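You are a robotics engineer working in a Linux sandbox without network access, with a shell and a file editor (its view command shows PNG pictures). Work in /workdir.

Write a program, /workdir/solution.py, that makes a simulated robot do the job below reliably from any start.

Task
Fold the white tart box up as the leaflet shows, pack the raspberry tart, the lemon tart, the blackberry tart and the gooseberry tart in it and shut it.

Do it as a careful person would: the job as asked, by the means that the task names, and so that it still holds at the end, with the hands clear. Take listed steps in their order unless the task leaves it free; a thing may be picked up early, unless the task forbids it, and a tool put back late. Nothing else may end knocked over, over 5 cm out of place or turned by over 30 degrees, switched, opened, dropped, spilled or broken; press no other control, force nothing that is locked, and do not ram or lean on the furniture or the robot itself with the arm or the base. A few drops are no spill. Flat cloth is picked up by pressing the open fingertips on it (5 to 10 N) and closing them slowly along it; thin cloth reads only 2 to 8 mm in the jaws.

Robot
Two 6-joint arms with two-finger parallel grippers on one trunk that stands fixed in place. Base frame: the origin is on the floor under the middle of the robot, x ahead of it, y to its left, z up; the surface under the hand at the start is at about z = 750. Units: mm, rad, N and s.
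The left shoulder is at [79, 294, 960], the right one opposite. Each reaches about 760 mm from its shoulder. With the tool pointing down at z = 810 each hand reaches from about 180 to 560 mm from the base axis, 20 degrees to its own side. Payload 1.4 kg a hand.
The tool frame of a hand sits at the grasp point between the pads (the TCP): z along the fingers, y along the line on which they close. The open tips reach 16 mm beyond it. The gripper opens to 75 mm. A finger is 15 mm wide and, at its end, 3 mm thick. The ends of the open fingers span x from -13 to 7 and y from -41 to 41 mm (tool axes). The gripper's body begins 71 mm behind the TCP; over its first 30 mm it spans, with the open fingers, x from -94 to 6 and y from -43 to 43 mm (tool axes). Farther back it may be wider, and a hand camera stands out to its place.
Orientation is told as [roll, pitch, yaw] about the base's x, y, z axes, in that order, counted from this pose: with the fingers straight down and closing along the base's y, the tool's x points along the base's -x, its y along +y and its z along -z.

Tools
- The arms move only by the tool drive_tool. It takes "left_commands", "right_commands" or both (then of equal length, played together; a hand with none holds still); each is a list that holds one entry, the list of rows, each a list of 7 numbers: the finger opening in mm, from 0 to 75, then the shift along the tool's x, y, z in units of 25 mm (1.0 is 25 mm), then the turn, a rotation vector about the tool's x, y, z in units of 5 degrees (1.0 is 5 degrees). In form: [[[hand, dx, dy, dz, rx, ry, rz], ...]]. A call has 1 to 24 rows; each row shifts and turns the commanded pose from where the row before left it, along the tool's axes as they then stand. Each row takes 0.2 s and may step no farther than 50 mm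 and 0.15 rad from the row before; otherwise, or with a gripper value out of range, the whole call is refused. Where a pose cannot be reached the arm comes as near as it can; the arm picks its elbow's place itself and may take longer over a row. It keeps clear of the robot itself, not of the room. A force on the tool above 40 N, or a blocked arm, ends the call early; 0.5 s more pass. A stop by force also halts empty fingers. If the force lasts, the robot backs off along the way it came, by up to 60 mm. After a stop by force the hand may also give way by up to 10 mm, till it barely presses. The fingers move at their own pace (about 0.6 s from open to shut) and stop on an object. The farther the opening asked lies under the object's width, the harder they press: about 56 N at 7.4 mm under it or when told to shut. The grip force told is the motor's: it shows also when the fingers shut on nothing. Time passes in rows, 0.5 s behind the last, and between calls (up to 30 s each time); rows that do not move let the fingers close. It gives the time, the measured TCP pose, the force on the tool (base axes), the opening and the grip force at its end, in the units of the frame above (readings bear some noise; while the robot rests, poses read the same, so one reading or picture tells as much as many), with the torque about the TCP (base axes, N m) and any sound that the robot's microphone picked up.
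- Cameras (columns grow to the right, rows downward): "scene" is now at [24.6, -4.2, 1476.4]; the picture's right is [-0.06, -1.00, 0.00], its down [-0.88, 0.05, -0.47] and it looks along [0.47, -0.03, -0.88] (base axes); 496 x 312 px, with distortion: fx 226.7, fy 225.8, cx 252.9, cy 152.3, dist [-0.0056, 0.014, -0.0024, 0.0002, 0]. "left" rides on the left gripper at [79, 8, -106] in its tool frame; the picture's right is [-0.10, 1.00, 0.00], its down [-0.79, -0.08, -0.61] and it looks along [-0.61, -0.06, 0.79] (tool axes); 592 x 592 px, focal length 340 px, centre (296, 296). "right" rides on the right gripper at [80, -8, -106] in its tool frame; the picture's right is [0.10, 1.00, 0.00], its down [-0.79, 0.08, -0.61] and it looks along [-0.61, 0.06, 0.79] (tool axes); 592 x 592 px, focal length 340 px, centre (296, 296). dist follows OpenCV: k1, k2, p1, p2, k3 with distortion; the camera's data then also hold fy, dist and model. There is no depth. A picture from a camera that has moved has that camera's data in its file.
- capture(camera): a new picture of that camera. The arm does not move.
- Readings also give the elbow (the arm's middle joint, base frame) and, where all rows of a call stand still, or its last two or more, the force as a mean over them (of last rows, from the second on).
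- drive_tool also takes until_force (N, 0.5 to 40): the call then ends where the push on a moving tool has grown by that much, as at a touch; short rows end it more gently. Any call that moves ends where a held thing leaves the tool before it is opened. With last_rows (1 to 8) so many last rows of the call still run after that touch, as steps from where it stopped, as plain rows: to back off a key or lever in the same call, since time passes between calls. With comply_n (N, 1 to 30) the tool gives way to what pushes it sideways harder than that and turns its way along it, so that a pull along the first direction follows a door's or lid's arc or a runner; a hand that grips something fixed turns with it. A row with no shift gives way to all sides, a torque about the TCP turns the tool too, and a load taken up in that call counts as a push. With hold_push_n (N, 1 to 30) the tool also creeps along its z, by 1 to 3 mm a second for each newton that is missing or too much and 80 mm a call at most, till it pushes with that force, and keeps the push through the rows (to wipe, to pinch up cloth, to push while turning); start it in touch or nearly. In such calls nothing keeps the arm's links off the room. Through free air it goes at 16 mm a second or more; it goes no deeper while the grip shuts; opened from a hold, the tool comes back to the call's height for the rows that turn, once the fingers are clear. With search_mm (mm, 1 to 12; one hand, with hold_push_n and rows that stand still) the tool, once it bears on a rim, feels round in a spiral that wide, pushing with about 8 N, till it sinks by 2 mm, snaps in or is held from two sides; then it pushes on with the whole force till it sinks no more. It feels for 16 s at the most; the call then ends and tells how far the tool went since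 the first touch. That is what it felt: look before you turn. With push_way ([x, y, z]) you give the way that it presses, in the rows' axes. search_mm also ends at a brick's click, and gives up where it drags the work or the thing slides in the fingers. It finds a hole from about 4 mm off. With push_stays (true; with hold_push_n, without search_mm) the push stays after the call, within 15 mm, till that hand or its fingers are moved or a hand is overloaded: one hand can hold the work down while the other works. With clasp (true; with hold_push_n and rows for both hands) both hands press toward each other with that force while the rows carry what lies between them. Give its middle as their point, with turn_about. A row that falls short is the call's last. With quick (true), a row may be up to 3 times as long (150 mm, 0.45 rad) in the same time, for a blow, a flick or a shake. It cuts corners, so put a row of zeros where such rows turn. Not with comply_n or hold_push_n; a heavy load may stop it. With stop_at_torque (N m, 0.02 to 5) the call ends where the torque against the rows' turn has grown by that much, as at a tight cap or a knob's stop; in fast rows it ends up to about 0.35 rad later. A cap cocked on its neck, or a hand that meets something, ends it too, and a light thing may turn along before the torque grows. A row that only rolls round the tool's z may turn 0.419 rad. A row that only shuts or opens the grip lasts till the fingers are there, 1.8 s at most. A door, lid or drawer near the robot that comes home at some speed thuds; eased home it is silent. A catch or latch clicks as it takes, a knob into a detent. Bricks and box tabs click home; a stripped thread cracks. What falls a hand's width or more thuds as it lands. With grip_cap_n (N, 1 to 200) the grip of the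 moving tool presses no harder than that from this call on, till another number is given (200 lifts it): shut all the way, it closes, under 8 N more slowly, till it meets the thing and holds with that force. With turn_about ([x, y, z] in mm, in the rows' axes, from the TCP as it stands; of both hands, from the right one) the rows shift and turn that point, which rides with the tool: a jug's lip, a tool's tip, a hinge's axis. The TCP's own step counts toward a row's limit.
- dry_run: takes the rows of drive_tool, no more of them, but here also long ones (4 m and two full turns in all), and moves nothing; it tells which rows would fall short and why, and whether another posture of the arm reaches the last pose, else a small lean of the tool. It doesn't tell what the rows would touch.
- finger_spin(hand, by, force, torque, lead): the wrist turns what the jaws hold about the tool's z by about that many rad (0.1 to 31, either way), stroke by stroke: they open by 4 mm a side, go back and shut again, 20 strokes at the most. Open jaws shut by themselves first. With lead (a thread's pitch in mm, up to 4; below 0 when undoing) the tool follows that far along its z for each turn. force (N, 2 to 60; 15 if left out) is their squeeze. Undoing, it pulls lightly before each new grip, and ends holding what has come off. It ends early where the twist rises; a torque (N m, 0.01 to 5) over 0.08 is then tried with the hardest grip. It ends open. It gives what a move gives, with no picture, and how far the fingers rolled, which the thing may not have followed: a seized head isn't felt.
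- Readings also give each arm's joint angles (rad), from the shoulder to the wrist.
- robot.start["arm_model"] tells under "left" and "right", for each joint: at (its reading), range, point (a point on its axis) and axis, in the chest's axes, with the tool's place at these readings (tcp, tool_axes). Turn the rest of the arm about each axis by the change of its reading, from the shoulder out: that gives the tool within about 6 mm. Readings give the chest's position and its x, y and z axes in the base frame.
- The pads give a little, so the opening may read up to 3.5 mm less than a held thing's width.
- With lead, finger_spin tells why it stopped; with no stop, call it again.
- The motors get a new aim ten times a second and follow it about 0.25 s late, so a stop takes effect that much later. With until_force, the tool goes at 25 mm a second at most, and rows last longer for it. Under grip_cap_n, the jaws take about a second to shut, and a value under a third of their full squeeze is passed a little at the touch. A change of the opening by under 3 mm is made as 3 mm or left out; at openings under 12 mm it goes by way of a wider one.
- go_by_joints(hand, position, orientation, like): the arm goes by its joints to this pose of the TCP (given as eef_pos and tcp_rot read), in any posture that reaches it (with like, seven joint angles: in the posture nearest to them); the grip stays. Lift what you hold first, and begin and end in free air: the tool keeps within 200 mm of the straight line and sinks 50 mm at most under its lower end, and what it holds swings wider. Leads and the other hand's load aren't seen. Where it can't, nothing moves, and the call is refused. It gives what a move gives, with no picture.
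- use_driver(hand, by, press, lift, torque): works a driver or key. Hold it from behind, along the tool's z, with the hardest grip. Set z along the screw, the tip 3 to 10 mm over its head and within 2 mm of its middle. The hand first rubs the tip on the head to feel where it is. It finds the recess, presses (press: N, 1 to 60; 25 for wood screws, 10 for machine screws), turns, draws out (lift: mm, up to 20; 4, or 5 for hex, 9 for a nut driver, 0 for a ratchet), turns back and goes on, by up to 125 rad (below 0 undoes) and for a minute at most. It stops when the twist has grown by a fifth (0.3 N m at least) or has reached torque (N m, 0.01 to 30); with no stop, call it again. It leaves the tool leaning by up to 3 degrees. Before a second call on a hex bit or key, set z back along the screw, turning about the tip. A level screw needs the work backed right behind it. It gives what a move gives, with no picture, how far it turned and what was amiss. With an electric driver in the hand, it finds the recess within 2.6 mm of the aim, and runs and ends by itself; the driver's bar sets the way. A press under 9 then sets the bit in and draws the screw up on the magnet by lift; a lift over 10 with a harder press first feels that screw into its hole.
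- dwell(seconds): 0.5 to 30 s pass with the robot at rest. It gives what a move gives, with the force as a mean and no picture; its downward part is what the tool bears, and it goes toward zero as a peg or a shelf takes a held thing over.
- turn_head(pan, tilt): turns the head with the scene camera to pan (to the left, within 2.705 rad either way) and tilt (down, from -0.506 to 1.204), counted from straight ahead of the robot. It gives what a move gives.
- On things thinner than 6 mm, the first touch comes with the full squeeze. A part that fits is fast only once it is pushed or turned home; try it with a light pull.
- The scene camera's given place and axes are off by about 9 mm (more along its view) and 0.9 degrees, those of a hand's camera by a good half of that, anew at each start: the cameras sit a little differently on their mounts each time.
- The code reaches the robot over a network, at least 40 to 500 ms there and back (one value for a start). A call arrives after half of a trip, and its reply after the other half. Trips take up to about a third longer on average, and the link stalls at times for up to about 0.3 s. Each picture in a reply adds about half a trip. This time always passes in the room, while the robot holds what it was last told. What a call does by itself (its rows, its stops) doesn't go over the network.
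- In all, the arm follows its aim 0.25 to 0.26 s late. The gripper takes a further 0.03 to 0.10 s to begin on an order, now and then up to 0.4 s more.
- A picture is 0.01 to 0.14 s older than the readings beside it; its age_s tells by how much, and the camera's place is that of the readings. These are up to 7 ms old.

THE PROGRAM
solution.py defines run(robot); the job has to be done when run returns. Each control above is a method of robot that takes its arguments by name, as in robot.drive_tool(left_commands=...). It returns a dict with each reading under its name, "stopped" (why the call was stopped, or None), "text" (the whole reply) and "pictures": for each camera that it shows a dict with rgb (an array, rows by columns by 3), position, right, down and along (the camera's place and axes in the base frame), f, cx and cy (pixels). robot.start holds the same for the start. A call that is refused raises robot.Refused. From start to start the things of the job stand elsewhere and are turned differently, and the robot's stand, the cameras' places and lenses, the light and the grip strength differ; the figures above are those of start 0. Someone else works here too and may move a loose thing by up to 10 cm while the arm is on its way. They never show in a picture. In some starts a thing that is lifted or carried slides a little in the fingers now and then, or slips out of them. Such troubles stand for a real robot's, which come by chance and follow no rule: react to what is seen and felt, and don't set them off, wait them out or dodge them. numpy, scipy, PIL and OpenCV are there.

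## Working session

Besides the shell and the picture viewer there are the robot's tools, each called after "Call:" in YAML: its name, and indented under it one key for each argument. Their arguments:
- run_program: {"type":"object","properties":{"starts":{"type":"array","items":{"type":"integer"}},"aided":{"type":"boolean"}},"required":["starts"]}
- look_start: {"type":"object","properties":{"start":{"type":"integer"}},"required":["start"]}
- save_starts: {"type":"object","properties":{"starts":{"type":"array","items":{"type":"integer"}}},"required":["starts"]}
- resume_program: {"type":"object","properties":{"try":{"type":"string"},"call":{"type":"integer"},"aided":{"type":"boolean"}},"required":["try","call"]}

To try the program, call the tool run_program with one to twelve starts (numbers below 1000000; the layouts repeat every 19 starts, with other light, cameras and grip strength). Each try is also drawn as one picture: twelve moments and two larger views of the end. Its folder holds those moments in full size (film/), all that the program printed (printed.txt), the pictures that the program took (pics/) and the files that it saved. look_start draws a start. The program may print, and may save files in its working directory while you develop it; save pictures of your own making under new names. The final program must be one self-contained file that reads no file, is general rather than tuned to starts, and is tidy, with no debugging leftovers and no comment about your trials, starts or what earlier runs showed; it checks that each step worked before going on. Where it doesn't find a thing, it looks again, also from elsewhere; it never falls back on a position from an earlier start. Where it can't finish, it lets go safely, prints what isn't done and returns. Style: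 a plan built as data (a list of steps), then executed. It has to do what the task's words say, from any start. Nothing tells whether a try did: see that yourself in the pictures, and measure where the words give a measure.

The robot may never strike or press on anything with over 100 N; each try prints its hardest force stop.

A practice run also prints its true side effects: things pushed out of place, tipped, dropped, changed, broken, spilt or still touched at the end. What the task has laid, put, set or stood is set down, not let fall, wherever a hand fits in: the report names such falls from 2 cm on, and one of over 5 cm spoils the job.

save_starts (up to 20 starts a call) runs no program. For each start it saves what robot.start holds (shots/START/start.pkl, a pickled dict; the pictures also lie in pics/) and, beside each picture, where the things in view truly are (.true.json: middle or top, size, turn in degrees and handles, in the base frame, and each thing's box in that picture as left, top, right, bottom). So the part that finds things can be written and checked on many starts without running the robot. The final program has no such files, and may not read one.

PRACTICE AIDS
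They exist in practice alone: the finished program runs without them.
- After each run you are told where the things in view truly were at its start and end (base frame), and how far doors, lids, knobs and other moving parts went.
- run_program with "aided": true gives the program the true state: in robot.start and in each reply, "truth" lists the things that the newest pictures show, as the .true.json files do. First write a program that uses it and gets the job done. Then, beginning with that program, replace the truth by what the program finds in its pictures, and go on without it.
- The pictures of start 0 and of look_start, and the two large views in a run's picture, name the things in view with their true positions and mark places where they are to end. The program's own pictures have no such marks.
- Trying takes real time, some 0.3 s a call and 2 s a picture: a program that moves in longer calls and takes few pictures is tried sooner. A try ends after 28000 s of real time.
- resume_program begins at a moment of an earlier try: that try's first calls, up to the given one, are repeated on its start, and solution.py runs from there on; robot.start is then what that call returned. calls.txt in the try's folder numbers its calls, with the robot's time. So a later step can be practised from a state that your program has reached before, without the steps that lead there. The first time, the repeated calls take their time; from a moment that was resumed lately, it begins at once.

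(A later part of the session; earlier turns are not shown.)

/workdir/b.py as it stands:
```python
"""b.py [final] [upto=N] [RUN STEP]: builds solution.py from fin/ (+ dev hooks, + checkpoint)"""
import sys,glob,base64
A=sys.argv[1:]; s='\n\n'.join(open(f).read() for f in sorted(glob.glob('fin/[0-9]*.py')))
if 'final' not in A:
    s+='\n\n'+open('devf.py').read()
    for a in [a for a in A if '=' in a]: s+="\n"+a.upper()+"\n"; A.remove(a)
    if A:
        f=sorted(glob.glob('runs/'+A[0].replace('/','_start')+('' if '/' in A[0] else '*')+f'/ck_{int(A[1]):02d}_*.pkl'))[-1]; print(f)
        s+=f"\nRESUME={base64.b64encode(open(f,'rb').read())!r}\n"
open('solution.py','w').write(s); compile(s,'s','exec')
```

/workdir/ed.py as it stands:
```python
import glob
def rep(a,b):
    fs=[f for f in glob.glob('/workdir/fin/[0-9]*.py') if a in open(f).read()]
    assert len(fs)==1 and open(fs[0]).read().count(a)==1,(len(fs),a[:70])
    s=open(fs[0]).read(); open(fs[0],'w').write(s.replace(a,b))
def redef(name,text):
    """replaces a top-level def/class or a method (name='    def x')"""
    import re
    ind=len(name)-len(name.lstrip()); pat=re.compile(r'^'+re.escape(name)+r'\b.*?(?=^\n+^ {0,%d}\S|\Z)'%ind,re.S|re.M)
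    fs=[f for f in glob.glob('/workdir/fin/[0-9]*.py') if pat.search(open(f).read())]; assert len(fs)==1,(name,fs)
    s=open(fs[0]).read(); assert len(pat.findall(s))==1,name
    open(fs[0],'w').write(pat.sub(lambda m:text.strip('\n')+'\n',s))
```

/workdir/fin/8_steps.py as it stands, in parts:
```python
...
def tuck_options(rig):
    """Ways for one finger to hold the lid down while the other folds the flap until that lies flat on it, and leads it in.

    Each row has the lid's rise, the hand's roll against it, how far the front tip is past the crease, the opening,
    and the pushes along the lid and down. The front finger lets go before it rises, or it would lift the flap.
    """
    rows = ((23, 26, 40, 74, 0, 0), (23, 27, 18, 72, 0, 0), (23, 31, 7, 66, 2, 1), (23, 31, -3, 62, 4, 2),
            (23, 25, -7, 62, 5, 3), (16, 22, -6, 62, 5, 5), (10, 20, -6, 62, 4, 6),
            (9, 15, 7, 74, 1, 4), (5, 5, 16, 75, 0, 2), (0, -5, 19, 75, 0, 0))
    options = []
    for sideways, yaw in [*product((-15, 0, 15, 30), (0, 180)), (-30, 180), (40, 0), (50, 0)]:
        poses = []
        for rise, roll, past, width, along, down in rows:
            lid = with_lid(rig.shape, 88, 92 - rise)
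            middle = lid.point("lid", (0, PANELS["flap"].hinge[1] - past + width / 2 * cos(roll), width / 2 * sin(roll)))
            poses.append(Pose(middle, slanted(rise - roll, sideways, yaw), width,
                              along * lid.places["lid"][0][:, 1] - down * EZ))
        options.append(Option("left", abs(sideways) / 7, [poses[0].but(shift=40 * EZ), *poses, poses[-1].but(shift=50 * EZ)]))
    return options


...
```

```bash
cd /workdir && cat fin/6_rig.py && cat devf.py
```

```text
# ---------------------------------------------------------------- moving and looking

# One way to do something: the hand, what speaks against it, its poses in the box frame, and the details.
Option = namedtuple("Option", "hand cost poses detail", defaults=[None])
BULK = np.array([(79, 0, -112, 21), (-78, -28, -80, 17), (-78, 28, -80, 17), (-10, -28, -80, 17), (-10, 28, -80, 17),
                 (-44, 0, -112, 31), (-44, 0, -166, 42), (-3, -10, -54, 10), (-3, 10, -54, 10), (-84, -10, -60, 11),
                 (-84, 10, -60, 11), (1, -3, 12, 5), (1, 3, 12, 5)], float)
PARKED = {hand: Pose((230, y, 180), attitude(0), 75) for hand, y in zip(HANDS, (400, -400))}
WAYS_OUT = (0, 40), (40, 0), (0, 90), (50, 50), (90, 0), (90, 60), (140, 0), (140, 80)
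AT_EASE, SAFE_GAP, BODY_MARGIN = 20.0, 35.0, 34.0


def fill(start, path, speed, spin):
    """The path with so many more poses that no row is longer than speed (mm) or spin (degrees)."""
    poses = []
    for pose in path:
        push = np.linalg.norm(pose.push - start.push)
        length = max((np.linalg.norm(pose.tip - start.tip) + push) / speed, push / 4,
                     np.degrees(np.linalg.norm(rotvec(start.rotation.T @ pose.rotation))) / spin)
        count = max(1, int(np.ceil(length - 1e-3)))
        poses += [start.toward(pose, (i + 1) / count) for i in range(count)]
        start = pose
    return poses


def joint_path(postures):
    def count(a, b):
        return int(np.abs((b - a) * [1, 1, 1, 0.55, 0.55, 0.5]).max() / 0.06) + 2

    return np.concatenate([np.linspace(a, b, count(a, b))[1:] for a, b in zip(postures, postures[1:])])


class Rig:
    """Moves the hands in the box frame, and keeps track of the box."""

    def __init__(self, robot):
        self.robot, self.reply = robot, robot.start
        self.arms = {hand: Arm(robot.start, hand) for hand in HANDS}
        self.box, self.shape, self.other_shapes, self.room = Frame(400, -100, 0), Shape({}), [], None
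        self.eye, self.last_views, self.tints, self.clicks = None, {}, {}, 0
        self.sheet, self.tarts, self.packed, self.locked, self.attempt = None, {}, {}, {}, 0

    def all_tarts(self):
        """Where the tarts were last seen, in the base frame; the packed ones go with the box."""
        return self.tarts | {name: self.box.world(middle) for name, middle in self.packed.items()}

    def for_arm(self, hand, pose):
        """A pose of the box frame as the arm's model has to take it."""
        return pose.seen_from(WORLD, self.box).but(shift=-self.arms[hand].offset)

    def in_box(self, hand, pose):
        return pose.but(shift=self.arms[hand].offset).seen_from(self.box, WORLD)

    def goal(self, hand):
        return self.in_box(hand, self.arms[hand].goal)

    def width(self, hand):
        return self.reply[hand + "_width"]

    def joints(self, hand):
        """The joints' angles, less what the hand's push has bent them by."""
        arm = self.arms[hand]
        q = arm.joints(self.reply)
        return q - arm.chain.effort(q, arm.goal.push) * Chain.HIDDEN_GIVE

    def where(self, hand):
        """The pose that the hand has got to."""
        return self.in_box(hand, self.arms[hand].pose_at(self.joints(hand), self.width(hand)))

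    def miss(self, hand):
        """From the finger tips' goal to where they are."""
        return self.where(hand).tip - self.goal(hand).tip

    def lag(self, hand):
        return np.linalg.norm(self.miss(hand))

    def call(self, control, **arguments):
        try:
            self.reply = {**self.reply, **getattr(self.robot, control)(**arguments)}
        except self.robot.Refused as refusal:
            raise Trouble(f"{control} was refused: {refusal}") from refusal
        self.clicks += sum(line.count("click") for line in self.reply["text"].split("\n") if line.startswith("heard"))

    def pause(self, seconds):
        self.call("dwell", seconds=seconds)

    def go(self, hand, *path, speed=35.0, spin=6.5, rest=0, cap=None):
        """Takes a hand through poses; it rests for so many rows at the end. cap limits the grip from now on."""
        arm = self.arms[hand]
        poses = fill(arm.goal, [self.for_arm(hand, pose) for pose in path], speed, spin)
        rows = arm.rows_for(poses + poses[-1:] * rest)
        while rows:
            extra, arm.cap = ({}, arm.cap) if cap in (None, arm.cap) else ({"grip_cap_n": cap}, cap)
            before = self.reply
            self.call("drive_tool", **{hand + "_commands": [[row for row, _ in rows[:24]]]}, **extra)
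            stop = self.reply["stopped"]
            short = re.search(rf"{hand} hand out of reach(?:.*short by ([\d.]+) mm and ([\d.]+) rad)?", self.reply["text"])
            done = int(re.search(r"row (\d+)", stop)[1]) if stop and "row" in stop else min(len(rows), 24)
            (arm.q, arm.lead, arm.sent, arm.goal), rows = rows[done - 1][1], rows[done:]
            if stop:
                self.restore(OTHER[hand], before)
            if stop or short:
                with suppress(Trouble):
                    self.call("go_by_joints", hand=hand, position=list(self.reply[hand + "_eef_pos"]),
                              orientation=list(self.reply[hand + "_tcp_rot"]), like=list(self.reply[hand + "_joint angles"]))
                arm.take_over(self.reply, arm.goal.width)
                if stop and (arm.holding or "left the tool" not in stop):
                    raise Trouble(stop)
                if short and not (short[1] and float(short[1]) < 4 and float(short[2]) < 0.1):
                    raise Trouble(f"the {hand} arm is in the robot's own way")
                rows = arm.rows_for([state[-1] for _, state in rows] or poses[-1:] * bool(stop))
            if arm.holding and self.width(hand) < 0.8:
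                raise Trouble(f"the {hand} hand has lost its hold")

    def restore(self, hand, before):
        """A stop leaves the resting hand slack as well; if it was pressing, it presses again."""
        arm, goal = self.arms[hand], self.goal(hand)
        arm.take_over(before, goal.width)
        if goal.push.any():
            self.go(hand, goal)

    def settle(self, hand, axes=(1, 1, 0), within=1.5):
        """Shifts the command until the tips rest at their goal despite the joints' friction."""
        arm = self.arms[hand]
        for _ in range(2):
            miss = self.miss(hand) * axes
            if np.linalg.norm(miss) > within:
                arm.trim = np.clip(arm.trim - 0.7 * self.box.rotation @ miss, -12, 12)
                self.go(hand, self.goal(hand))

    def gap(self, balls):
        """How far balls of the base frame are from the things and from the card, in any shape that it may have."""
        local = np.concatenate([self.box.local(balls[..., :3]), balls[..., 3:]], -1)
        gaps = np.min([shape.gap(local) for shape in (self.shape, *self.other_shapes)], 0)
        return np.minimum(gaps, self.room.gap(balls)) if self.room else gaps

    def clearance(self, hand, postures, width):
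        """The share of a safe distance that the arm keeps on a way; that distance grows from what its ends have."""
        postures = np.r_[[self.arms[hand].q], postures]
        other, balls = self.arms[OTHER[hand]], self.arms[hand].balls(postures, width)
        own = np.minimum(gap_between(balls, other.balls(other.q, other.goal.width)), body_gap(balls[:, :-7]))
        gaps, growth = np.minimum(self.gap(balls), 3.2 * (own - 21)), 6 * np.arange(len(postures))
        safe = np.minimum(np.minimum(gaps[0] + growth, gaps[-1] + growth[::-1]), SAFE_GAP)
        return 1 - ((safe - gaps) / (np.maximum(safe, 0) + 10)).max()

    def detour(self, hand, way, width):
        """Bends a way that passes close to something, by trial, till it keeps clearer; gives it and its clearance."""
        arm, chance, widest = self.arms[hand], np.random.default_rng(0), self.clearance(hand, way, width)
        knots = np.r_[[arm.q], way][np.linspace(0, len(way), 5).round().astype(int)]
        for _ in range(250):
            tried = knots + np.outer((0, *chance.random(3), 0), chance.normal(0, 0.15, 6))
            if widest < 0.7 and (arm.chain.room(tried) >= np.minimum(arm.chain.room(knots), 0.15)).all():
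                if (share := self.clearance(hand, joint_path(tried), width)) > widest + 0.01:
                    knots, way, widest = tried, joint_path(tried), share
        return way, widest

    def travel(self, hand, pose, least=0.15):
        """Takes a hand through free air, by the shortest of several ways that keeps clear of everything."""
        arm = self.arms[hand]
        last = arm.solve(self.for_arm(hand, pose))
        if last is None:
            raise Trouble(f"the {hand} hand cannot reach far enough")
        if np.abs(last - arm.q).max() > 0.5:
            arm.offset, arm.trim = np.zeros(3), np.zeros(3)

        def exits(end, q):
            raised = [arm.solve(end.back(back).but(shift=EZ * up), q) for back, up in WAYS_OUT]
            return [[q]] + [[q, high] for high in raised if high is not None and arm.chain.room(high) > 0.03]

        ways = []
        for out, home in product(exits(arm.goal, arm.q), exits(self.for_arm(hand, pose), last)):
            middles = (out[-1] + home[-1]) / 2 - np.outer((0.2, 0.45, 0.7), (0, 0.8, 0.3, -1.1, 0, 0))
            ways += [joint_path(out + middle + home[::-1])
                     for middle in [[]] + [[q] for q in middles if arm.chain.room(q) > 0.04]]
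        best, widest, width = None, -np.inf, max(arm.goal.width, pose.width)
        for way in sorted(ways, key=len):
            share = self.clearance(hand, way, width)
            best, widest = (way, share) if share > widest + 0.02 else (best, widest)
            if widest > 0.85:
                break
        if widest < 0.6:
            best, widest = self.detour(hand, best, width)
        self.note_gap(hand, widest)
        if widest < least:
            raise Trouble(f"there is no clear way for the {hand} hand")
        path = [self.in_box(hand, arm.pose_at(q, arm.goal.width if i < 2 else pose.width)) for i, q in enumerate(best)]
        self.go(hand, *path[:-1], pose, speed=42, spin=8)

    def note_gap(self, hand, gap):
        pass

    def is_parked(self, hand):
        return np.linalg.norm(self.arms[hand].goal.tip - PARKED[hand].tip) < 15

    def park(self, *hands):
        for hand in hands:
            if not self.is_parked(hand):
                self.travel(hand, PARKED[hand].seen_from(self.box, WORLD), -np.inf)

    def comfort(self, places, options, margin=15):
        """For each place of the box and each option, the least room (mm, or half degrees) left to the arm."""
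        count = max(len(option.poses) for option in options)
        paths = [(option.poses + option.poses[-1:] * count)[:count] for option in options]
        tips = np.array([[pose.tip for pose in path] for path in paths])
        rotations = np.array([[pose.rotation for pose in path] for path in paths])
        bulk = np.tile(BULK, tips.shape[:2] + (1, 1))
        bulk[..., -6:, 1] += np.multiply.outer([[pose.width for pose in path] for path in paths], [-0.5, 0.5] * 3)
        result = np.empty((len(places), len(options)))
        for hand, arm in self.arms.items():
            own = np.array([option.hand == hand for option in options])
            for i, place in enumerate(places if own.any() else []):
                rotation = place.rotation @ rotations[own]
                position = place.world(tips[own]) - rotation @ TIP
                q = arm.chain.postures(position, rotation) - arm.errors[:6]
                true, read = placed(bulk[own], position, rotation), placed(bulk[own], *arm.chain.forward(q)[:2])
                result[i, own] = np.min([2 * np.degrees(arm.chain.room(q)), self.room.gap(true) - margin,
                                         body_gap(read) - BODY_MARGIN - 3 * self.attempt], (0, 2))
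        return result

    def arm_balls(self, option, place=None):
        """The balls of an arm at each pose of an option."""
        arm, poses = self.arms[option.hand], [pose.seen_from(WORLD, place or self.box) for pose in option.poses]
        rotations = np.array([pose.rotation for pose in poses])
        q = arm.chain.postures(WORLD.world([pose.tip for pose in poses]) - rotations @ TIP, rotations)
        return arm.balls(q - arm.errors[:6], max(pose.width for pose in poses))

    def worth(self, places, options, margin=15):
        """How good the options are at each place. A new attempt weighs them a little differently."""
        whims = [min(self.attempt, 2) * np.sin(99 * self.attempt * (option.poses[0].rotation @ [1, 2, 3]).sum()) ** 2
                 for option in options]
        costs = np.array([option.cost for option in options]) + 2 * np.array(whims)
        return np.minimum(self.comfort(places, options, margin), AT_EASE) - costs

    def view(self, camera):
        """A new picture, with its camera where the calibration has it and the arms masked."""
        self.call("capture", camera=camera)
        view = View(self.reply["pictures"][camera])
        for hand, arm in self.arms.items():
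            if hand == camera:
                view.pose = arm.camera_on(*arm.true_pose(self.joints(hand)), arm.errors)
                view.hide(arm.balls(self.joints(hand), self.width(hand))[:22] + [0, 0, 0, 1.5])
                view.hide(np.r_[self.arms[hand].true_pose(self.joints(hand))[0], 0.8 * self.width(hand) * arm.holding][None])
                view.hidden[450:] = True
                self.last_views[hand] = copy(view)
        if camera == "scene" and self.eye:
            view.pose, view.spread = self.eye, np.repeat([0.004, 1.5], 3)
        for hand in set(HANDS) - {camera}:
            view.hide(self.arms[hand].cover(self.joints(hand), self.width(hand)))
        view.grade(self.room.is_wood if self.room else before_robot, self.tints.get(camera))
        return view

    def sight(self, hand, reach=25, swing=6, unsure=None):
        """Finds the box, and the unsure creases' angles, in a hand's picture; corrects the hand by it."""
        view, arm = self.view(hand), self.arms[hand]
        fit = locate(view, self.box, self.shape, reach, swing, unsure or {})
        tip = WORLD.world(arm.pose_at(self.joints(hand), 0).tip)
        arm.offset = fit.pose[0] + fit.pose[1] @ view.pose[1].T @ (tip - view.pose[0]) - tip
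        self.box, self.shape = fit.box, fit.shape.but(self.locked)

    def glance(self, hand, reach=15, swing=4):
        """A sighting from nearby, where too little may show to trust its angles; gives the shape seen, if any."""
        known = self.shape
        with suppress(Trouble):
            self.sight(hand, reach, swing)
            seen, self.shape = self.shape, known
            return seen
        return None

    def expect_box(self, hand):
        """The glance before a hand goes in. Only after two failed attempts does it go in without seeing the box."""
        seen = self.glance(hand, 25, 6)
        if not seen and self.attempt < 2:
            raise Trouble("the box is not where it should be")
        return self.shape.but({hinge: seen[hinge] for hinge in HINGES if seen})

    def vantages(self, hand, unsure):
        """Poses from which this hand's camera can measure the unsure creases, each with the doubt that it leaves."""
        target = np.mean([self.shape.point(name, PANELS[name].hinge) for name in unsure] + [np.zeros(3)], 0)
        options, arm, rated = [], self.arms[hand], []
        distances = (310, 400, 470) if self.other_shapes else (310, 400)
        for yaw, (lean, slant), far in product(range(0, 360, 30), ((-10, 40), (5, 22), (10, 35), (30, 20)), distances):
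            rotation = attitude(yaw, lean)
            tip = target - rotation @ (far * np.array([-sin(slant), 0, cos(slant)]) + CAMERA)
            options.append(Option(hand, 0, [Pose(tip, rotation, 75)]))
        for option, comfort in zip(options, self.comfort([self.box], options)[0]):
            if comfort > 8 and self.gap(self.arm_balls(option))[0] > SAFE_GAP + 8:
                view, pose = copy(self.last_views[hand]), option.poses[0].seen_from(WORLD, self.box)
                view.pose = arm.camera_on(WORLD.world(pose.tip) - pose.rotation @ TIP, pose.rotation, arm.errors)
                view.back(self.room.is_wood)
                view.dark = view.hidden
                doubts, length = Fit(view, self.box, self.shape, [30, 30, 8], dict.fromkeys(unsure, 10.0)).foresee()
                cost = doubts[2:].sum() + doubts[:2].sum() / 4 + 1500 / (length + 1)
                rated.append(Option(hand, cost + np.linalg.norm(pose.tip - arm.goal.tip) / 400, option.poses, view))
        return [option._replace(cost=option.cost + ambiguity(option.detail, self.box, self.shape, unsure))
                for option in sorted(rated, key=lambda option: option.cost)[:12]]

    def inspect(self, unsure, reach=45, swing=12):
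        """Measures the box's place and creases from a good viewpoint; tries another if that shows too little."""
        options = sorted((option for hand in HANDS for option in self.vantages(hand, unsure)),
                         key=lambda option: option.cost)
        for hand, _, (pose,), _ in options[:1] + options[3:4]:
            self.park(OTHER[hand])
            with suppress(Trouble):
                self.travel(hand, pose)
                return self.sight(hand, reach, swing, unsure)
        self.survey(unsure)

    def survey(self, unsure=None, reach=140, swing=35):
        """Finds the box and maps the table with the head's camera, with both hands out of the way."""
        self.park(*HANDS)
        view = self.view("scene")
        fit = locate(view, self.box, self.shape, reach, swing, unsure or {})
        self.box, self.room = fit.box, Room(view, fit.box, fit.shape)
        self.shape = self.shape.but({name: fit.shape[name] for name in unsure or ()})
        if self.sheet is not None:
            self.sheet = self.room.find_sheet(view, self.sheet)
            self.sort_things()
        return view

    def sort_things(self):
        self.room.sort_things(self.sheet, [middle for name, middle in self.tarts.items() if name not in self.packed])


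def before_robot(points):
    """A part of the room that is likely to be table."""
    return (np.abs(points[..., 0] - 440) < 120) & (np.abs(points[..., 1] + 180) < 280)
# ===== DEV HOOKS (not part of the final program)
import pickle, io, base64, builtins, time, traceback
builtins.DEVG = globals(); RESUME = FIRST = None; SPLIT = 0; TRIES = 9; UPTO = 99; DEV = {'n': 0, 'A': {}, 'B': None, 'T': {}, 'step': 0}
np.set_printoptions(linewidth=200, suppress=True, precision=1)
SHORT = {'right side': 'NS', 'left side': 'FS', 'right front ear': 'NFe', 'left front ear': 'FFe', 'right back ear': 'NBe', 'left back ear': 'FBe',
         'front wall': 'FW', 'wall top': 'WT', 'inner wall': 'IW', 'back wall': 'BW', 'lid': 'LID', 'right lid wing': 'NW', 'left lid wing': 'FWg', 'lid flap': 'FL'}
MINE = {'NS': 'near side', 'FS': 'far side', 'NFe': 'near front ear', 'FFe': 'far front ear', 'NBe': 'near back ear', 'FBe': 'far back ear', 'FW': 'front wall', 'WT': 'wall top', 'IW': 'inner wall', 'BW': 'back wall', 'LID': 'lid', 'NW': 'near wing', 'FWg': 'far wing', 'FL': 'flap'}
INV = {v: k for k, v in MINE.items()}
def say(*a):
    with open('log.txt', 'a') as f: print(*a, file=f)
def I(v): return str(np.round(v).astype(int).tolist()).replace(' ', '')
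def learn(r):
    for t in r.get('truth', []):
        n = t['name']
        if n == 'white tart box': DEV['B'] = t
        elif 'now' in t and n[15:] in SHORT: DEV['A'][SHORT[n[15:]]] = t['now']
        elif n.endswith(' tart') or 'sheet' in n: DEV['T'][n.split()[0]] = t
def tframe():
    b = DEV['B']; return b and Frame(b['centre'][0], b['centre'][1], b['yaw'] % 360 - 180)
def tstate():
    b = DEV['B']
    return (f"B{I(tframe().values)}" + (f"z{b['centre'][2]:.0f}" if b['centre'][2] > 753 else '') + ' ' + ' '.join(f"{k}{v:.0f}" for k, v in sorted(DEV['A'].items()) if abs(v) >= 1.5)) if b else ''
def dump(o):
    with open('rec.pkl', 'ab') as f: pickle.dump(o, f)
_call = Rig.call
def call(self, control, **kw):
    _call(self, control, **kw); DEV['n'] += 1; r = self.reply; learn(r)
    dump(dict(n=DEV['n'], control=control, r={k: v for k, v in r.items() if k != 'pictures'}))
    extra = [l for l in r['text'].split('\n') if 'heard' in l or 'out of reach' in l]
    if r['stopped'] or extra: say(f"!#{DEV['n']}", (r['stopped'] or '')[:110], *extra)
    if control == 'dwell': say(f" #{DEV['n']} dwell", tstate())
Rig.call = call
_go = Rig.go
def go(self, hand, *a, **kw):
    if SPLIT and len(a) > 1 and kw.get('speed', 99) <= SPLIT:
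        for p in a[:-1]: go(self, hand, p, **{**kw, 'rest': 0})
        a = a[-1:]
    try: _go(self, hand, *a, **kw)
    finally:
        r = self.reply; g, w = self.goal(hand), self.where(hand)
        say(f" #{DEV['n']} {hand[0]} g{I(g.tip)} e{I(w.tip - g.tip)} w{w.width:.1f} G{r[hand + '_gripper_force']:.0f} F{I(np.array(r[hand + '_contact_force']) @ self.box.rotation)}", tstate())
Rig.go = go
Rig.note_gap = lambda self, hand, gap: gap < 0.7 and say('! travel share', hand, round(gap, 2))
_view = Rig.view
def view(self, camera):
    v = _view(self, camera); DEV['view'] = v
    dump(dict(n=DEV['n'], control='view', camera=camera, png=cv2.imencode('.png', v.rgb)[1], focal=v.focal, centre=v.centre, pose=v.pose, hidden=np.packbits(v.hidden), backed=np.packbits(v.backed),
              usual=self.tints.get(camera), box=self.box.values, angles=self.shape.angles, B=DEV['B'], A=dict(DEV['A']), T=dict(DEV['T']), step=DEV['step']))
    return v
Rig.view = view
_locate = locate
def locate(view, box, shape, reach, swing, unsure):
    dump(dict(n=DEV['n'], control='locate', args=(reach, swing, unsure)))
    try: f = _locate(view, box, shape, reach, swing, unsure)
    except Trouble: say(f"? #{DEV['n']} locate failed r{reach}", tstate()); raise
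    t = tframe()
    say(f"= #{DEV['n']} {'scene' if view.size[0] < 500 else 'hand'} r{reach} share{f.share:.2f} len{f.length:.0f} moved{I(f.box.values - box.values)}", f"err{I(f.box.values - t.values)} cam{I(f.pose[0] - view.pose[0])}" if t else I(f.box.values),
        *[f"{INV[k]}={f.shape[k]:.0f}/{DEV['A'].get(INV[k], -99):.0f}" for k in INV if k in unsure or (t and abs(f.shape[k] - DEV['A'].get(INV[k], f.shape[k])) > 6)])
    return f
locate.__globals__['locate'] = locate
def traced(name, text):
    f = globals()[name]
    def g(*a, **k):
        t = time.process_time(); o = f(*a, **k); t = time.process_time() - t
        say(f"* {name}", text(o, *a, **k), f"{t:.0f}s" if t > 3 else ''); return o
    globals()[name] = g
def otext(rig, o):
    d = o.detail; d = d[0] if isinstance(d, tuple) else d; d = getattr(d, 'grip', d)
    return f"{o.hand} comfort{rig.comfort([rig.box], [o])[0, 0]:.0f} cost{o.cost:.0f} " + (f"{d.name} al{d.along:.0f} lean{d.lean:.0f} f{d.flip}" if isinstance(d, Grip) else f"z{I(o.poses[-1].rotation[:, 2] * 100)} x{I(o.poses[-1].rotation[:, 0] * 100)} at{I(o.poses[-1].tip)}")
traced('choose', lambda o, rig, *a: otext(rig, o))
traced('take_side_to', lambda o, rig, *a: otext(rig, o))
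traced('best_route', lambda o, rig, *a: otext(rig, o))
traced('best_place', lambda o, rig, demands, hint, *a: f"{I(rig.box.values)}->{I(o.values)} hint{hint} worth{I([rig.worth([o], d).max() for d in demands])} space{free_space(rig, [o], ON_TABLE)[0]:.0f}")
traced('fit_errors', lambda o, arms, guess: f"moved{I(o.values - guess.values)} " + (f"err{(o.values - tframe().values).round(1)} " if DEV['B'] else '') + ' '.join(f"{a.hand} n{len(a.sightings)} rms{np.sqrt(np.mean(a.misfits(a.errors, o)[15:] ** 2)):.1f} tips{a.tips is not None}" for a in arms))
traced('find_tarts', lambda o, rig, v: ' '.join(f"{k[0]}{I(p[:2] - DEV['T'][k]['centre'][:2]) if k in DEV['T'] else I(p[:2])}" for k, p in rig.tarts.items()) + f" sheet{rig.sheet is not None and I(rig.sheet.values)}")
traced('spot_tarts', lambda o, rig, hand, near: ' '.join(f"{k[0]}{I(p[:2])}" + (f"/{I(tframe().local(DEV['T'][k]['centre']))}" if k in DEV['T'] else '') for k, p in o.items()))
_CLS = {k: v for k, v in globals().items() if isinstance(v, type) and v.__module__ == Rig.__module__}
class _P(pickle.Pickler):
    def persistent_id(s, o): return 'robot' if o is DEV.get('robot') else None
    def reducer_override(s, o):
        if isinstance(o, type) and _CLS.get(o.__name__) is o: return eval, (f"__import__('builtins').DEVG['_CLS']['{o.__name__}']",)
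        return NotImplemented
def checkpoint(rig, i):
    import zlib
    r = copy(rig); r.reply = {k: v for k, v in rig.reply.items() if k != 'pictures'}; r.last_views = {}
    for h, v in rig.last_views.items():
        v = copy(v); v.rgb = v.tint = v.tone = None; v.dark = v.backed = v.hidden; r.last_views[h] = v
    f = io.BytesIO(); _P(f).dump((r, {k: v for k, v in DEV.items() if k not in ('robot', 'view')}))
    open(f"ck_{i:02d}_{DEV['n']}.pkl", 'wb').write(zlib.compress(f.getvalue()))
_carry_out = carry_out
def carry_out(rig, step):
    i = DEV['step'] = PLAN0.index(step); checkpoint(rig, i); say(f"== {i} {step.name} #{DEV['n']} t{rig.reply['t']:.0f}", tstate())
    return _carry_out(rig, step)
_recover = recover
def recover(rig, step):
    DEV['f'] = DEV.get('f', 0) + 1
    if DEV['f'] >= TRIES: raise KeyError('enough')
    return _recover(rig, step)
_print = print
def print(*a, **k):
    if 'file' not in k: say('!!', *a)
    _print(*a, **k)
_run, _Rig, PLAN0 = run, Rig, list(PLAN)
def run(robot):
    import zlib
    DEV['robot'] = robot; learn(robot.start); g = globals(); first = 0
    if RESUME:
        class U(pickle.Unpickler):
            def persistent_load(s, pid): return robot
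        rig, d = U(io.BytesIO(zlib.decompress(base64.b64decode(RESUME)))).load(); DEV.update(d); rig.sheet = Frame(*rig.sheet[:2], 0) if isinstance(rig.sheet, np.ndarray) else rig.sheet; rig.__dict__.setdefault('other_shapes', []); rig.__dict__.setdefault('locked', HEMMED if rig.clicks >= 2 else {}); first = d['step'] if FIRST is None else FIRST; rig.sheet is None or rig.sort_things()
    else: rig = Rig(robot)
    PLAN[:] = PLAN0[first:UPTO]; g['Rig'] = lambda r: rig
    try: _run(robot)
    except KeyError as e: say('!! CRASH', '' if 'enough' in str(e) else traceback.format_exc()[-900:])
    except Exception: say('!! CRASH', traceback.format_exc()[-900:])
    finally: g['Rig'] = _Rig
    if UPTO < len(PLAN0): DEV['step'] = UPTO; checkpoint(rig, UPTO)
    say(f"== end #{DEV['n']} t{rig.reply['t']:.0f}", tstate())
_see_lid = see_lid
def see_lid(rig):
    _see_lid(rig); say('* see_lid', I([rig.shape[k] for k in (*HINGES, 'flap')]), tstate())
PRE = 0; DZ = 0; DY = 0
_lower_lid, _tuck_options = lower_lid, tuck_options
def lower_lid(rig):
    if PRE and not rig.attempt: fold_flap(rig, "flap", FLAP_FOLD, SHUTTING_PLACE)
    _lower_lid(rig)
def tuck_options(rig):
    return [o._replace(poses=[p.but(shift=(0, DY, DZ)) for p in o.poses]) if not rig.attempt else o for o in _tuck_options(rig)]
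```

```bash
cd /workdir && ls runs | tail -8; for r in 120 122 123; do echo "--- $r"; grep -n "" runs/${r}_start48/log.txt | tail -42 | cut -c1-190 | sed -e 's/FBe[0-9]* //; s/FFe[0-9]* //; s/NBe[0-9]* //; s/NFe[0-9]* //; s/IW[0-9]* //; s/WT[0-9]* //' | tail -24; done
```

```text
118_start53
118_start55
118_start56
119_start48
120_start48
121_start48
122_start48
123_start48
--- 120
51: #558 l g[0,44,65] e[-2,-3,4] w67.4 G8 F[-5,14,10] B[396,-81,-2] BW86 FL109 FS91 FW90 FWg99 LID82 NS90 NW98 WT80
52: #559 l g[0,49,62] e[-1,-4,6] w73.0 G10 F[0,7,10] B[396,-81,-2] BW90 FL100 FS91 FW90 FWg99 LID80 NS90 NW98 WT80
53: #560 l g[0,55,55] e[-1,-3,1] w75.0 G0 F[-5,6,2] B[396,-75,-2] BW90 FL89 FS91 FW90 FWg99 LID91 NS90 NW98 WT80
54: #561 r g[0,-130,78] e[1,1,-1] w50.1 G0 F[0,1,-3] B[396,-75,-2] BW89 FL89 FS91 FW90 FWg99 LID91 NS90 NW98 WT80
55: #562 l g[0,55,105] e[-2,-2,-2] w75.0 G0 F[1,0,-2] B[396,-75,-2] BW88 FL87 FS91 FW90 FWg99 LID93 NS90 NW98 WT80
56: #563 l g[-177,475,180] e[3,-2,-1] w75.0 G0 F[3,1,0] B[396,-75,-2] BW88 FL87 FS91 FW90 FWg99 LID93 NS90 NW98 WT80
57: #564 r g[-165,-325,180] e[0,1,-1] w75.0 G0 F[3,-1,1] B[396,-75,-2] BW88 FL87 FS91 FW90 FWg99 LID93 NS90 NW98 WT80
58: #566 r g[-108,-61,150] e[-2,-1,-1] w75.0 G0 F[1,0,1] B[396,-75,-2] BW88 FL87 FS91 FW90 FWg99 LID93 NS90 NW98 WT80
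59:= #567 hand r45 share0.86 len1400 moved[-29,1,-2] err[-32,5,-1] cam[0,0,-7] BW=93/88 LID=86/93 FL=100/87
60:* see_lid [93,86,100] B[396,-75,-2] BW88 FL87 FS91 FW90 FWg99 LID93 NS90 NW98 WT80
61:* choose left comfort30 cost0 z[0,0,-100] x[-100,0,0] at[0,58,51] 
62: #568 r g[-119,-336,180] e[0,1,-1] w75.0 G0 F[2,1,2] B[396,-75,-2] BW88 FL87 FS91 FW90 FWg99 LID93 NS90 NW98 WT80
63: #569 l g[0,58,111] e[-2,-3,0] w0.0 G44 F[-6,4,-1] B[396,-75,-2] BW88 FL87 FS91 FW90 FWg99 LID93 NS90 NW98 WT80
64: #570 l g[0,58,51] e[-3,-3,0] w0.0 G44 F[0,-1,2] B[396,-75,-2] BW88 FL87 FS91 FW90 FWg99 LID93 NS90 NW98 WT80
65: #571 l g[0,58,51] e[-2,-4,-2] w0.0 G44 F[-6,4,4] B[396,-75,-2] BW88 FL85 FS91 FW90 FWg99 LID94 NS90 NW98 WT81
66: #572 l g[0,58,65] e[-4,-3,-2] w0.0 G44 F[2,-2,-2] B[396,-75,-2] BW88 FL85 FS91 FW90 FWg99 LID94 NS90 NW98 WT81
67: #573 l g[0,58,111] e[-1,-5,-2] w0.0 G44 F[1,0,-3] B[396,-75,-2] BW88 FL85 FS91 FW90 FWg99 LID94 NS90 NW98 WT81
68: #574 l g[-155,463,180] e[1,-2,-1] w75.0 G0 F[3,2,2] B[396,-75,-2] BW88 FL85 FS91 FW90 FWg99 LID94 NS90 NW98 WT81
69: #576 r g[-108,-61,150] e[-2,-1,-2] w75.0 G0 F[0,-1,0] B[396,-75,-2] BW88 FL85 FS91 FW90 FWg99 LID94 NS90 NW98 WT81
70:= #577 hand r45 share0.85 len1388 moved[-29,1,-2] err[-34,6,0] cam[0,0,-10] FW=97/90 BW=94/88 LID=86/94 FL=100/85
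71:* see_lid [94,86,100] B[396,-75,-2] BW88 FL85 FS91 FW90 FWg99 LID94 NS90 NW98 WT81
72:!! The box is folded, packed and shut.
73: #578 r g[-119,-335,180] e[-1,1,-1] w75.0 G0 F[0,0,2] B[396,-75,-2] BW88 FL85 FS91 FW90 FWg99 LID94 NS90 NW98 WT81
74:== end #578 t1543 B[396,-75,-2] BW88 FL85 FS91 FW90 FWg99 LID94 NS90 NW98 WT81
--- 122
42: #549 l g[0,59,104] e[1,-1,2] w74.4 G0 F[-5,7,1] B[396,-81,-2] BW89 FL67 FS91 FW90 FWg99 LID65 NS90 NW98 WT80
43: #550 l g[0,52,101] e[-1,-2,-2] w67.5 G0 F[5,-4,0] B[396,-81,-2] BW89 FL86 FS91 FW90 FWg99 LID68 NS90 NW98 WT80
44: #551 l g[0,44,98] e[-2,-5,0] w61.9 G2 F[-4,7,2] B[396,-81,-2] BW89 FL108 FS91 FW90 FWg99 LID66 NS90 NW98 WT80
45: #552 l g[0,38,99] e[-1,-8,-1] w62.1 G2 F[-5,10,2] B[396,-81,-2] BW86 FL120 FS91 FW90 FWg99 LID68 NS90 NW98 WT80
46: #553 r g[0,-95,48] e[-3,-1,-4] w50.1 G0 F[2,-9,0] B[396,-81,-2] BW89 FL120 FS91 FW90 FWg99 LID65 NS90 NW98 WT80
47: #554 l g[0,33,99] e[-2,-1,0] w62.1 G2 F[-5,13,5] B[396,-81,-2] BW90 FL120 FS91 FW90 FWg99 LID63 NS90 NW98 WT80
48: #555 l g[0,32,99] e[-2,0,1] w62.2 G3 F[-4,13,6] B[396,-81,-2] BW90 FL121 FS91 FW90 FWg99 LID63 NS90 NW98 WT80
49: #556 l g[0,36,84] e[-2,-1,3] w62.6 G5 F[4,7,13] B[396,-81,-2] BW89 FL121 FS91 FW90 FWg99 LID70 NS90 NW98 WT80
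50: #557 l g[0,38,71] e[-2,-2,4] w63.0 G8 F[5,8,14] B[396,-81,-2] BW86 FL120 FS91 FW90 FWg99 LID79 NS90 NW98 WT80
51: #558 l g[0,38,71] e[-3,-2,1] w63.5 G10 F[2,11,17] B[396,-81,-2] BW86 FL119 FS91 FW90 FWg99 LID80 NS90 NW98 WT80
52: #559 r g[0,-95,48] e[0,-4,-6] w50.1 G0 F[-2,-4,-1] B[396,-81,-2]z754 BW86 FL119 FS91 FW90 FWg99 LID82 NS90 NW98 WT80
53: #560 l g[0,44,70] e[-1,-6,-2] w72.2 G4 F[-3,5,4] B[396,-83,-3] BW88 FL109 FS91 FW90 FWg99 LID81 NS90 NW98 WT80
54: #561 l g[0,52,67] e[0,-10,1] w75.0 G0 F[-4,6,4] B[396,-83,-3] BW90 FL102 FS91 FW90 FWg99 LID80 NS90 NW98 WT80
55: #562 l g[0,55,60] e[-1,-16,8] w75.0 G0 F[-2,8,14] B[396,-83,-3] BW86 FL102 FS91 FW90 FWg99 LID83 NS90 NW98 WT80
56: #563 r g[0,-130,78] e[0,-1,-2] w50.1 G0 F[0,1,-3] B[396,-83,-3] BW86 FL102 FS91 FW90 FWg99 LID83 NS90 NW98 WT80
57: #564 l g[0,55,110] e[0,-3,-4] w75.0 G0 F[0,-1,-3] B[396,-79,-3] BW85 FL71 FS91 FW90 FWg99 LID71 NS90 NW98 WT80
58: #565 l g[-179,474,180] e[3,-1,0] w75.0 G0 F[3,0,1] B[396,-79,-3] BW49 FL71 FS91 FW90 FWg99 LID48 NS90 NW98 WT80
59: #566 r g[-165,-325,180] e[-1,2,-1] w75.0 G0 F[2,0,-2] B[396,-79,-3] BW49 FL71 FS91 FW90 FWg99 LID48 NS90 NW98 WT80
60: #568 r g[-177,-72,204] e[-1,-2,-2] w75.0 G0 F[-1,-1,3] B[396,-79,-3] BW49 FL71 FS91 FW90 FWg99 LID48 NS90 NW98 WT80
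61:= #569 hand r14 share0.96 len1252 moved[0,-1,1] err[10,3,1] cam[0,0,-1] BW=48/49 LID=48/48
62:* see_lid [48,48,66] B[396,-79,-3] BW49 FL71 FS91 FW90 FWg99 LID48 NS90 NW98 WT80
63:!! shut the lid: the flap is not inside the front wall
64:!! CRASH 
65:== end #569 t1506 B[396,-79,-3] BW49 FL71 FS91 FW90 FWg99 LID48 NS90 NW98 WT80
--- 123
52: #560 r g[0,-95,48] e[0,-2,-2] w50.1 G0 F[-3,-7,5] B[396,-82,-2] BW87 FL107 FS91 FW90 FWg99 LID88 NS90 NW98 WT80
53: #561 l g[0,53,57] e[-1,-6,-2] w74.7 G2 F[-3,4,2] B[396,-80,-2] BW88 FL94 FS91 FW90 FWg99 LID89 NS90 NW98 WT80
54: #562 l g[0,60,54] e[-1,-11,0] w74.7 G2 F[-4,4,2] B[396,-78,-2] BW87 FL88 FS91 FW90 FWg99 LID92 NS90 NW98 WT80
55: #563 l g[0,63,47] e[0,-11,3] w74.2 G0 F[-5,4,5] B[396,-77,-2] BW88 FL85 FS91 FW90 FWg99 LID95 NS90 NW98 WT80
56: #564 r g[0,-130,78] e[1,0,-1] w50.1 G0 F[0,1,-3] B[396,-77,-2] BW88 FL85 FS91 FW90 FWg99 LID95 NS90 NW98 WT80
57: #565 l g[0,63,97] e[-2,-2,-2] w74.2 G0 F[0,0,-2] B[396,-76,-2] BW88 FL85 FS91 FW90 FWg99 LID95 NS90 NW98 WT80
58: #566 l g[-180,475,180] e[1,-1,-1] w74.2 G0 F[3,0,1] B[396,-76,-2] BW88 FL85 FS91 FW90 FWg99 LID95 NS90 NW98 WT80
59: #567 r g[-164,-325,180] e[0,1,0] w74.6 G0 F[3,-1,2] B[396,-76,-2] BW88 FL85 FS91 FW90 FWg99 LID95 NS90 NW98 WT80
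60: #569 r g[-108,-62,150] e[-3,0,-1] w74.6 G0 F[0,-1,1] B[396,-76,-2] BW88 FL85 FS91 FW90 FWg99 LID95 NS90 NW98 WT80
61:= #570 hand r14 share0.87 len1132 moved[2,3,-1] err[-1,8,0] cam[0,0,-3] BW=86/88 LID=93/95 FL=92/85
62:* see_lid [86,93,92] B[396,-76,-2] BW88 FL85 FS91 FW90 FWg99 LID95 NS90 NW98 WT80
63:* choose right comfort22 cost0 z[0,0,-100] x[-100,0,0] at[0,58,51] 
64: #571 r g[0,58,111] e[0,0,0] w0.0 G44 F[-7,-6,-1] B[396,-76,-2] BW88 FL85 FS91 FW90 FWg99 LID95 NS90 NW98 WT80
65: #572 r g[0,58,51] e[0,0,0] w0.0 G44 F[0,0,2] B[396,-76,-2] BW88 FL85 FS91 FW90 FWg99 LID95 NS90 NW98 WT80
66: #573 r g[0,58,51] e[1,1,-4] w0.0 G44 F[5,4,5] B[396,-76,-2] BW88 FL85 FS91 FW90 FWg99 LID95 NS90 NW98 WT80
67: #574 r g[0,58,65] e[-1,0,-2] w0.0 G44 F[0,1,-3] B[396,-76,-2] BW88 FL85 FS91 FW90 FWg99 LID95 NS90 NW98 WT80
68: #575 r g[0,58,111] e[1,2,-2] w0.0 G44 F[1,1,-2] B[396,-76,-2] BW88 FL85 FS91 FW90 FWg99 LID95 NS90 NW98 WT80
69: #576 r g[-155,-337,180] e[0,2,-1] w75.0 G0 F[2,-1,1] B[396,-76,-2] BW88 FL85 FS91 FW90 FWg99 LID95 NS90 NW98 WT80
70: #578 r g[-108,-61,150] e[-1,-1,-1] w75.0 G0 F[3,2,0] B[396,-76,-2] BW88 FL85 FS91 FW90 FWg99 LID95 NS90 NW98 WT80
71:= #579 hand r14 share0.90 len1260 moved[3,-4,-1] err[-1,1,1] cam[0,1,-3] BW=93/88 LID=88/95 FL=100/85
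72:* see_lid [93,88,100] B[396,-76,-2] BW88 FL85 FS91 FW90 FWg99 LID95 NS90 NW98 WT80
73:!! The box is folded, packed and shut.
74: #580 r g[-156,-329,180] e[0,1,0] w75.0 G0 F[-1,1,0] B[396,-76,-2] BW88 FL85 FS91 FW90 FWg99 LID95 NS90 NW98 WT80
75:== end #580 t1543 B[396,-76,-2] BW88 FL85 FS91 FW90 FWg99 LID95 NS90 NW98 WT80
```

```bash
cd /workdir && python3 - <<'E'
from ed import *
rep("""    rows = ((23, 26, 40, 74, 0, 0), (23, 27, 18, 72, 0, 0), (23, 31, 7, 66, 2, 1), (23, 31, -3, 62, 4, 2),
            (23, 25, -7, 62, 5, 3), (16, 22, -6, 62, 5, 5), (10, 20, -6, 62, 4, 6),
            (9, 15, 7, 74, 1, 4), (5, 5, 16, 75, 0, 2), (0, -5, 19, 75, 0, 0))""",
"""    rows = ((23, 26, 40, 74, 0, 0), (23, 27, 18, 72, 0, 0), (23, 31, 7, 66, 2, 1), (23, 31, -3, 60, 4, 2),
            (23, 25, -7, 54, 5, 3), (15, 22, -6, 54, 5, 5), (8.5, 20, -6, 54, 4, 6),
            (7.5, 13, 14, 74, 1, 4), (4, 4, 18, 75, 0, 2), (0, -5, 19, 75, 0, 0))""")
E
python3 b.py pre=1 split=3 tries=1 dz=5 118/48 20
```

```text
runs/118_start48/ck_20_522.pkl
```

Call:
resume_program:
  try: "118_start48"
  call: 522
  aided: true

```text
start 48: the program ran to its end; ended at 1542 s after 58 calls; force stops 0; side effects: none; picture: runs/124_start48/film.png
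truly, at the start (base frame, mm): white tart box middle [380.0, -71.0, 751.0], turned 178.0 degrees; raspberry tart middle [383.0, 230.0, 763.0], turned -15.0 degrees; white tart box inside top [380.0, -73.0, 753.0], turned 178.0 degrees; lemon tart middle [466.0, 207.0, 763.0], turned -15.0 degrees; blackberry tart middle [405.0, 313.0, 763.0], turned -15.0 degrees; gooseberry tart middle [488.0, 291.0, 763.0], turned -15.0 degrees; white tart box right side middle [269.0, -67.0, 751.0], turned to 0.0 degrees (shut 90.0, open 0.0); white tart box right front ear middle [273.0, 50.0, 751.0], turned to -0.0 degrees (shut 90.0, open 0.0); small baking sheet middle [435.0, 260.0, 755.0], turned -15.0 degrees; white tart box inner wall middle [386.0, 100.0, 751.0], turned to 0.0 degrees (shut 90.0, open 0.0); white tart box front wall middle [384.0, 45.0, 751.0], turned to -0.0 degrees (shut 90.0, open 0.0); white tart box right back ear middle [264.0, -183.0, 751.0], turned to 0.0 degrees (shut 90.0, open 0.0); white tart box wall top middle [385.0, 73.0, 751.0], turned to -0.0 degrees (shut 90.0, open 0.0); white tart box back wall middle [375.0, -187.0, 751.0], turned to -0.0 degrees (shut 90.0, open 0.0); white tart box left side middle [491.0, -76.0, 751.0], turned to 0.0 degrees (shut 90.0, open 0.0); white tart box left front ear middle [495.0, 42.0, 751.0], turned to -0.0 degrees (shut 90.0, open 0.0)
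truly, at the end (base frame, mm): small baking sheet middle [435.0, 260.0, 755.0], turned -15.0 degrees; white tart box right back ear middle [334.0, -164.0, 776.0], turned to 89.5 degrees (shut 90.0, open 0.0); white tart box back wall middle [393.0, -171.0, 776.0], turned to 87.6 degrees (shut 90.0, open 0.0); white tart box right lid wing middle [317.0, -79.0, 779.0], turned to 97.9 degrees (shut 90.0, open 0.0); white tart box right side middle [311.0, -75.0, 776.0], turned to 90.4 degrees (shut 90.0, open 0.0); white tart box lid middle [397.0, -85.0, 798.0], turned to 94.1 degrees (shut 90.0, open 0.0); white tart box left side middle [483.0, -82.0, 776.0], turned to 90.7 degrees (shut 90.0, open 0.0); white tart box wall top middle [401.0, 10.0, 801.0], turned to 80.7 degrees (shut 90.0, open 0.0)
truly, parts that move: white tart box right side turns from 90 (shut) to 0 (open) degrees: 0 at the start, 0 to 90.4 on the way, 90.4 at the end; white tart box right front ear turns from 90 (shut) to 0 (open) degrees: -0 at the start, -0 to 89.6 on the way, 89.6 at the end; white tart box inner wall turns from 90 (shut) to 0 (open) degrees: 0 at the start, 0 to 98.7 on the way, 98.7 at the end; white tart box front wall turns from 90 (shut) to 0 (open) degrees: -0 at the start, -0 to 89.5 on the way, 89.5 at the end; white tart box right back ear turns from 90 (shut) to 0 (open) degrees: 0 at the start, 0 to 90 on the way, 89.5 at the end; white tart box wall top turns from 90 (shut) to 0 (open) degrees: -0 at the start, -0 to 80.7 on the way, 80.7 at the end; white tart box back wall turns from 90 (shut) to 0 (open) degrees: -0 at the start, -0 to 90.5 on the way, 87.6 at the end; white tart box left side turns from 90 (shut) to 0 (open) degrees: 0 at the start, 0 to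 90.7 on the way, 90.7 at the end
The box is folded, packed and shut.
```

```bash
cd /workdir && cat > TL <<'E'
#!/bin/bash
# TL RUN_startS N : last N lines of a log, compact
tail -${2:-30} runs/$1/log.txt | sed -e 's/FBe[0-9-]* //; s/FFe[0-9-]* //; s/NBe[0-9-]* //; s/NFe[0-9-]* //; s/IW[0-9]* //; s/ WT[0-9]*//; s/FS9[0-9] //; s/NS9[0-9] //; s/FW9[0-9] //' | cut -c1-150
E
chmod +x TL; ./TL 124_start48 36 | head -20; python3 b.py pre=1 split=3 tries=1 dz=-7 dy=-4 118/48 20
```

```text
 #548 r g[0,-130,78] e[0,1,0] w50.1 G0 F[-5,1,0] B[397,-80,-3] BW90 FL64 FWg99 LID64 NW98
 #549 r g[0,-95,48] e[-2,0,-1] w50.1 G0 F[-5,-1,2] B[397,-80,-3] BW90 FL64 FWg99 LID64 NW98
 #550 l g[0,59,104] e[0,-1,1] w74.4 G0 F[-4,5,2] B[397,-80,-3] BW90 FL68 FWg99 LID64 NW98
 #551 l g[0,52,101] e[0,-2,-3] w67.5 G1 F[6,-4,0] B[397,-80,-3] BW89 FL87 FWg99 LID68 NW98
 #552 l g[0,45,99] e[-1,-5,-1] w59.0 G1 F[2,1,3] B[397,-80,-3] BW88 FL110 FWg99 LID67 NW98
 #553 l g[0,41,102] e[-1,-11,1] w54.1 G2 F[-5,11,4] B[397,-80,-3] BW84 FL122 FWg99 LID68 NW98
 #554 r g[0,-95,48] e[-1,0,-2] w50.1 G0 F[-4,-12,4] B[397,-80,-3] BW90 FL123 FWg99 LID62 NW98
 #555 l g[0,36,102] e[-2,-1,2] w54.4 G3 F[-4,13,9] B[397,-80,-3] BW90 FL123 FWg99 LID62 NW98
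 #556 l g[0,35,102] e[-2,0,2] w54.4 G4 F[-4,15,8] B[397,-80,-3] BW90 FL123 FWg99 LID62 NW98
 #557 l g[0,40,84] e[-3,0,5] w55.4 G8 F[2,10,16] B[397,-80,-2] BW90 FL122 FWg99 LID69 NW98
 #558 l g[0,42,69] e[-3,1,5] w56.0 G14 F[2,13,17] B[397,-80,-2] BW89 FL120 FWg99 LID77 NW98
 #559 l g[0,42,69] e[-3,0,1] w56.5 G16 F[1,15,20] B[397,-80,-2] BW87 FL120 FWg99 LID80 NW98
 #560 r g[0,-95,48] e[1,-4,-2] w49.9 G0 F[-1,-9,8] B[397,-80,-3]z754 BW86 FL120 FWg99 LID83 NW98
 #561 l g[0,51,69] e[-1,-5,-5] w74.2 G2 F[-5,5,2] B[397,-80,-3] BW90 FL97 FWg99 LID82 NW98
 #562 l g[0,54,65] e[0,-5,-4] w73.9 G1 F[-4,6,2] B[397,-79,-3] BW90 FL94 FWg99 LID85 NW98
 #563 l g[0,55,60] e[0,-5,-2] w73.9 G0 F[-5,5,1] B[397,-78,-2] BW90 FL91 FWg99 LID89 NW98
 #564 r g[0,-130,78] e[0,1,-1] w50.1 G0 F[-1,1,-2] B[397,-78,-2] BW90 FL91 FWg99 LID89 NW98
 #565 l g[0,55,110] e[-1,-1,-5] w73.9 G0 F[0,0,-2] B[397,-78,-2] BW87 FL90 FWg99 LID89 NW98
 #566 l g[-180,473,180] e[2,-1,1] w73.9 G0 F[3,0,2] B[397,-78,-2] BW87 FL90 FWg99 LID89 NW98
 #567 r g[-165,-326,180] e[-1,1,0] w74.7 G0 F[3,-2,1] B[397,-78,-2] BW87 FL90 FWg99 LID89 NW98
runs/118_start48/ck_20_522.pkl
```

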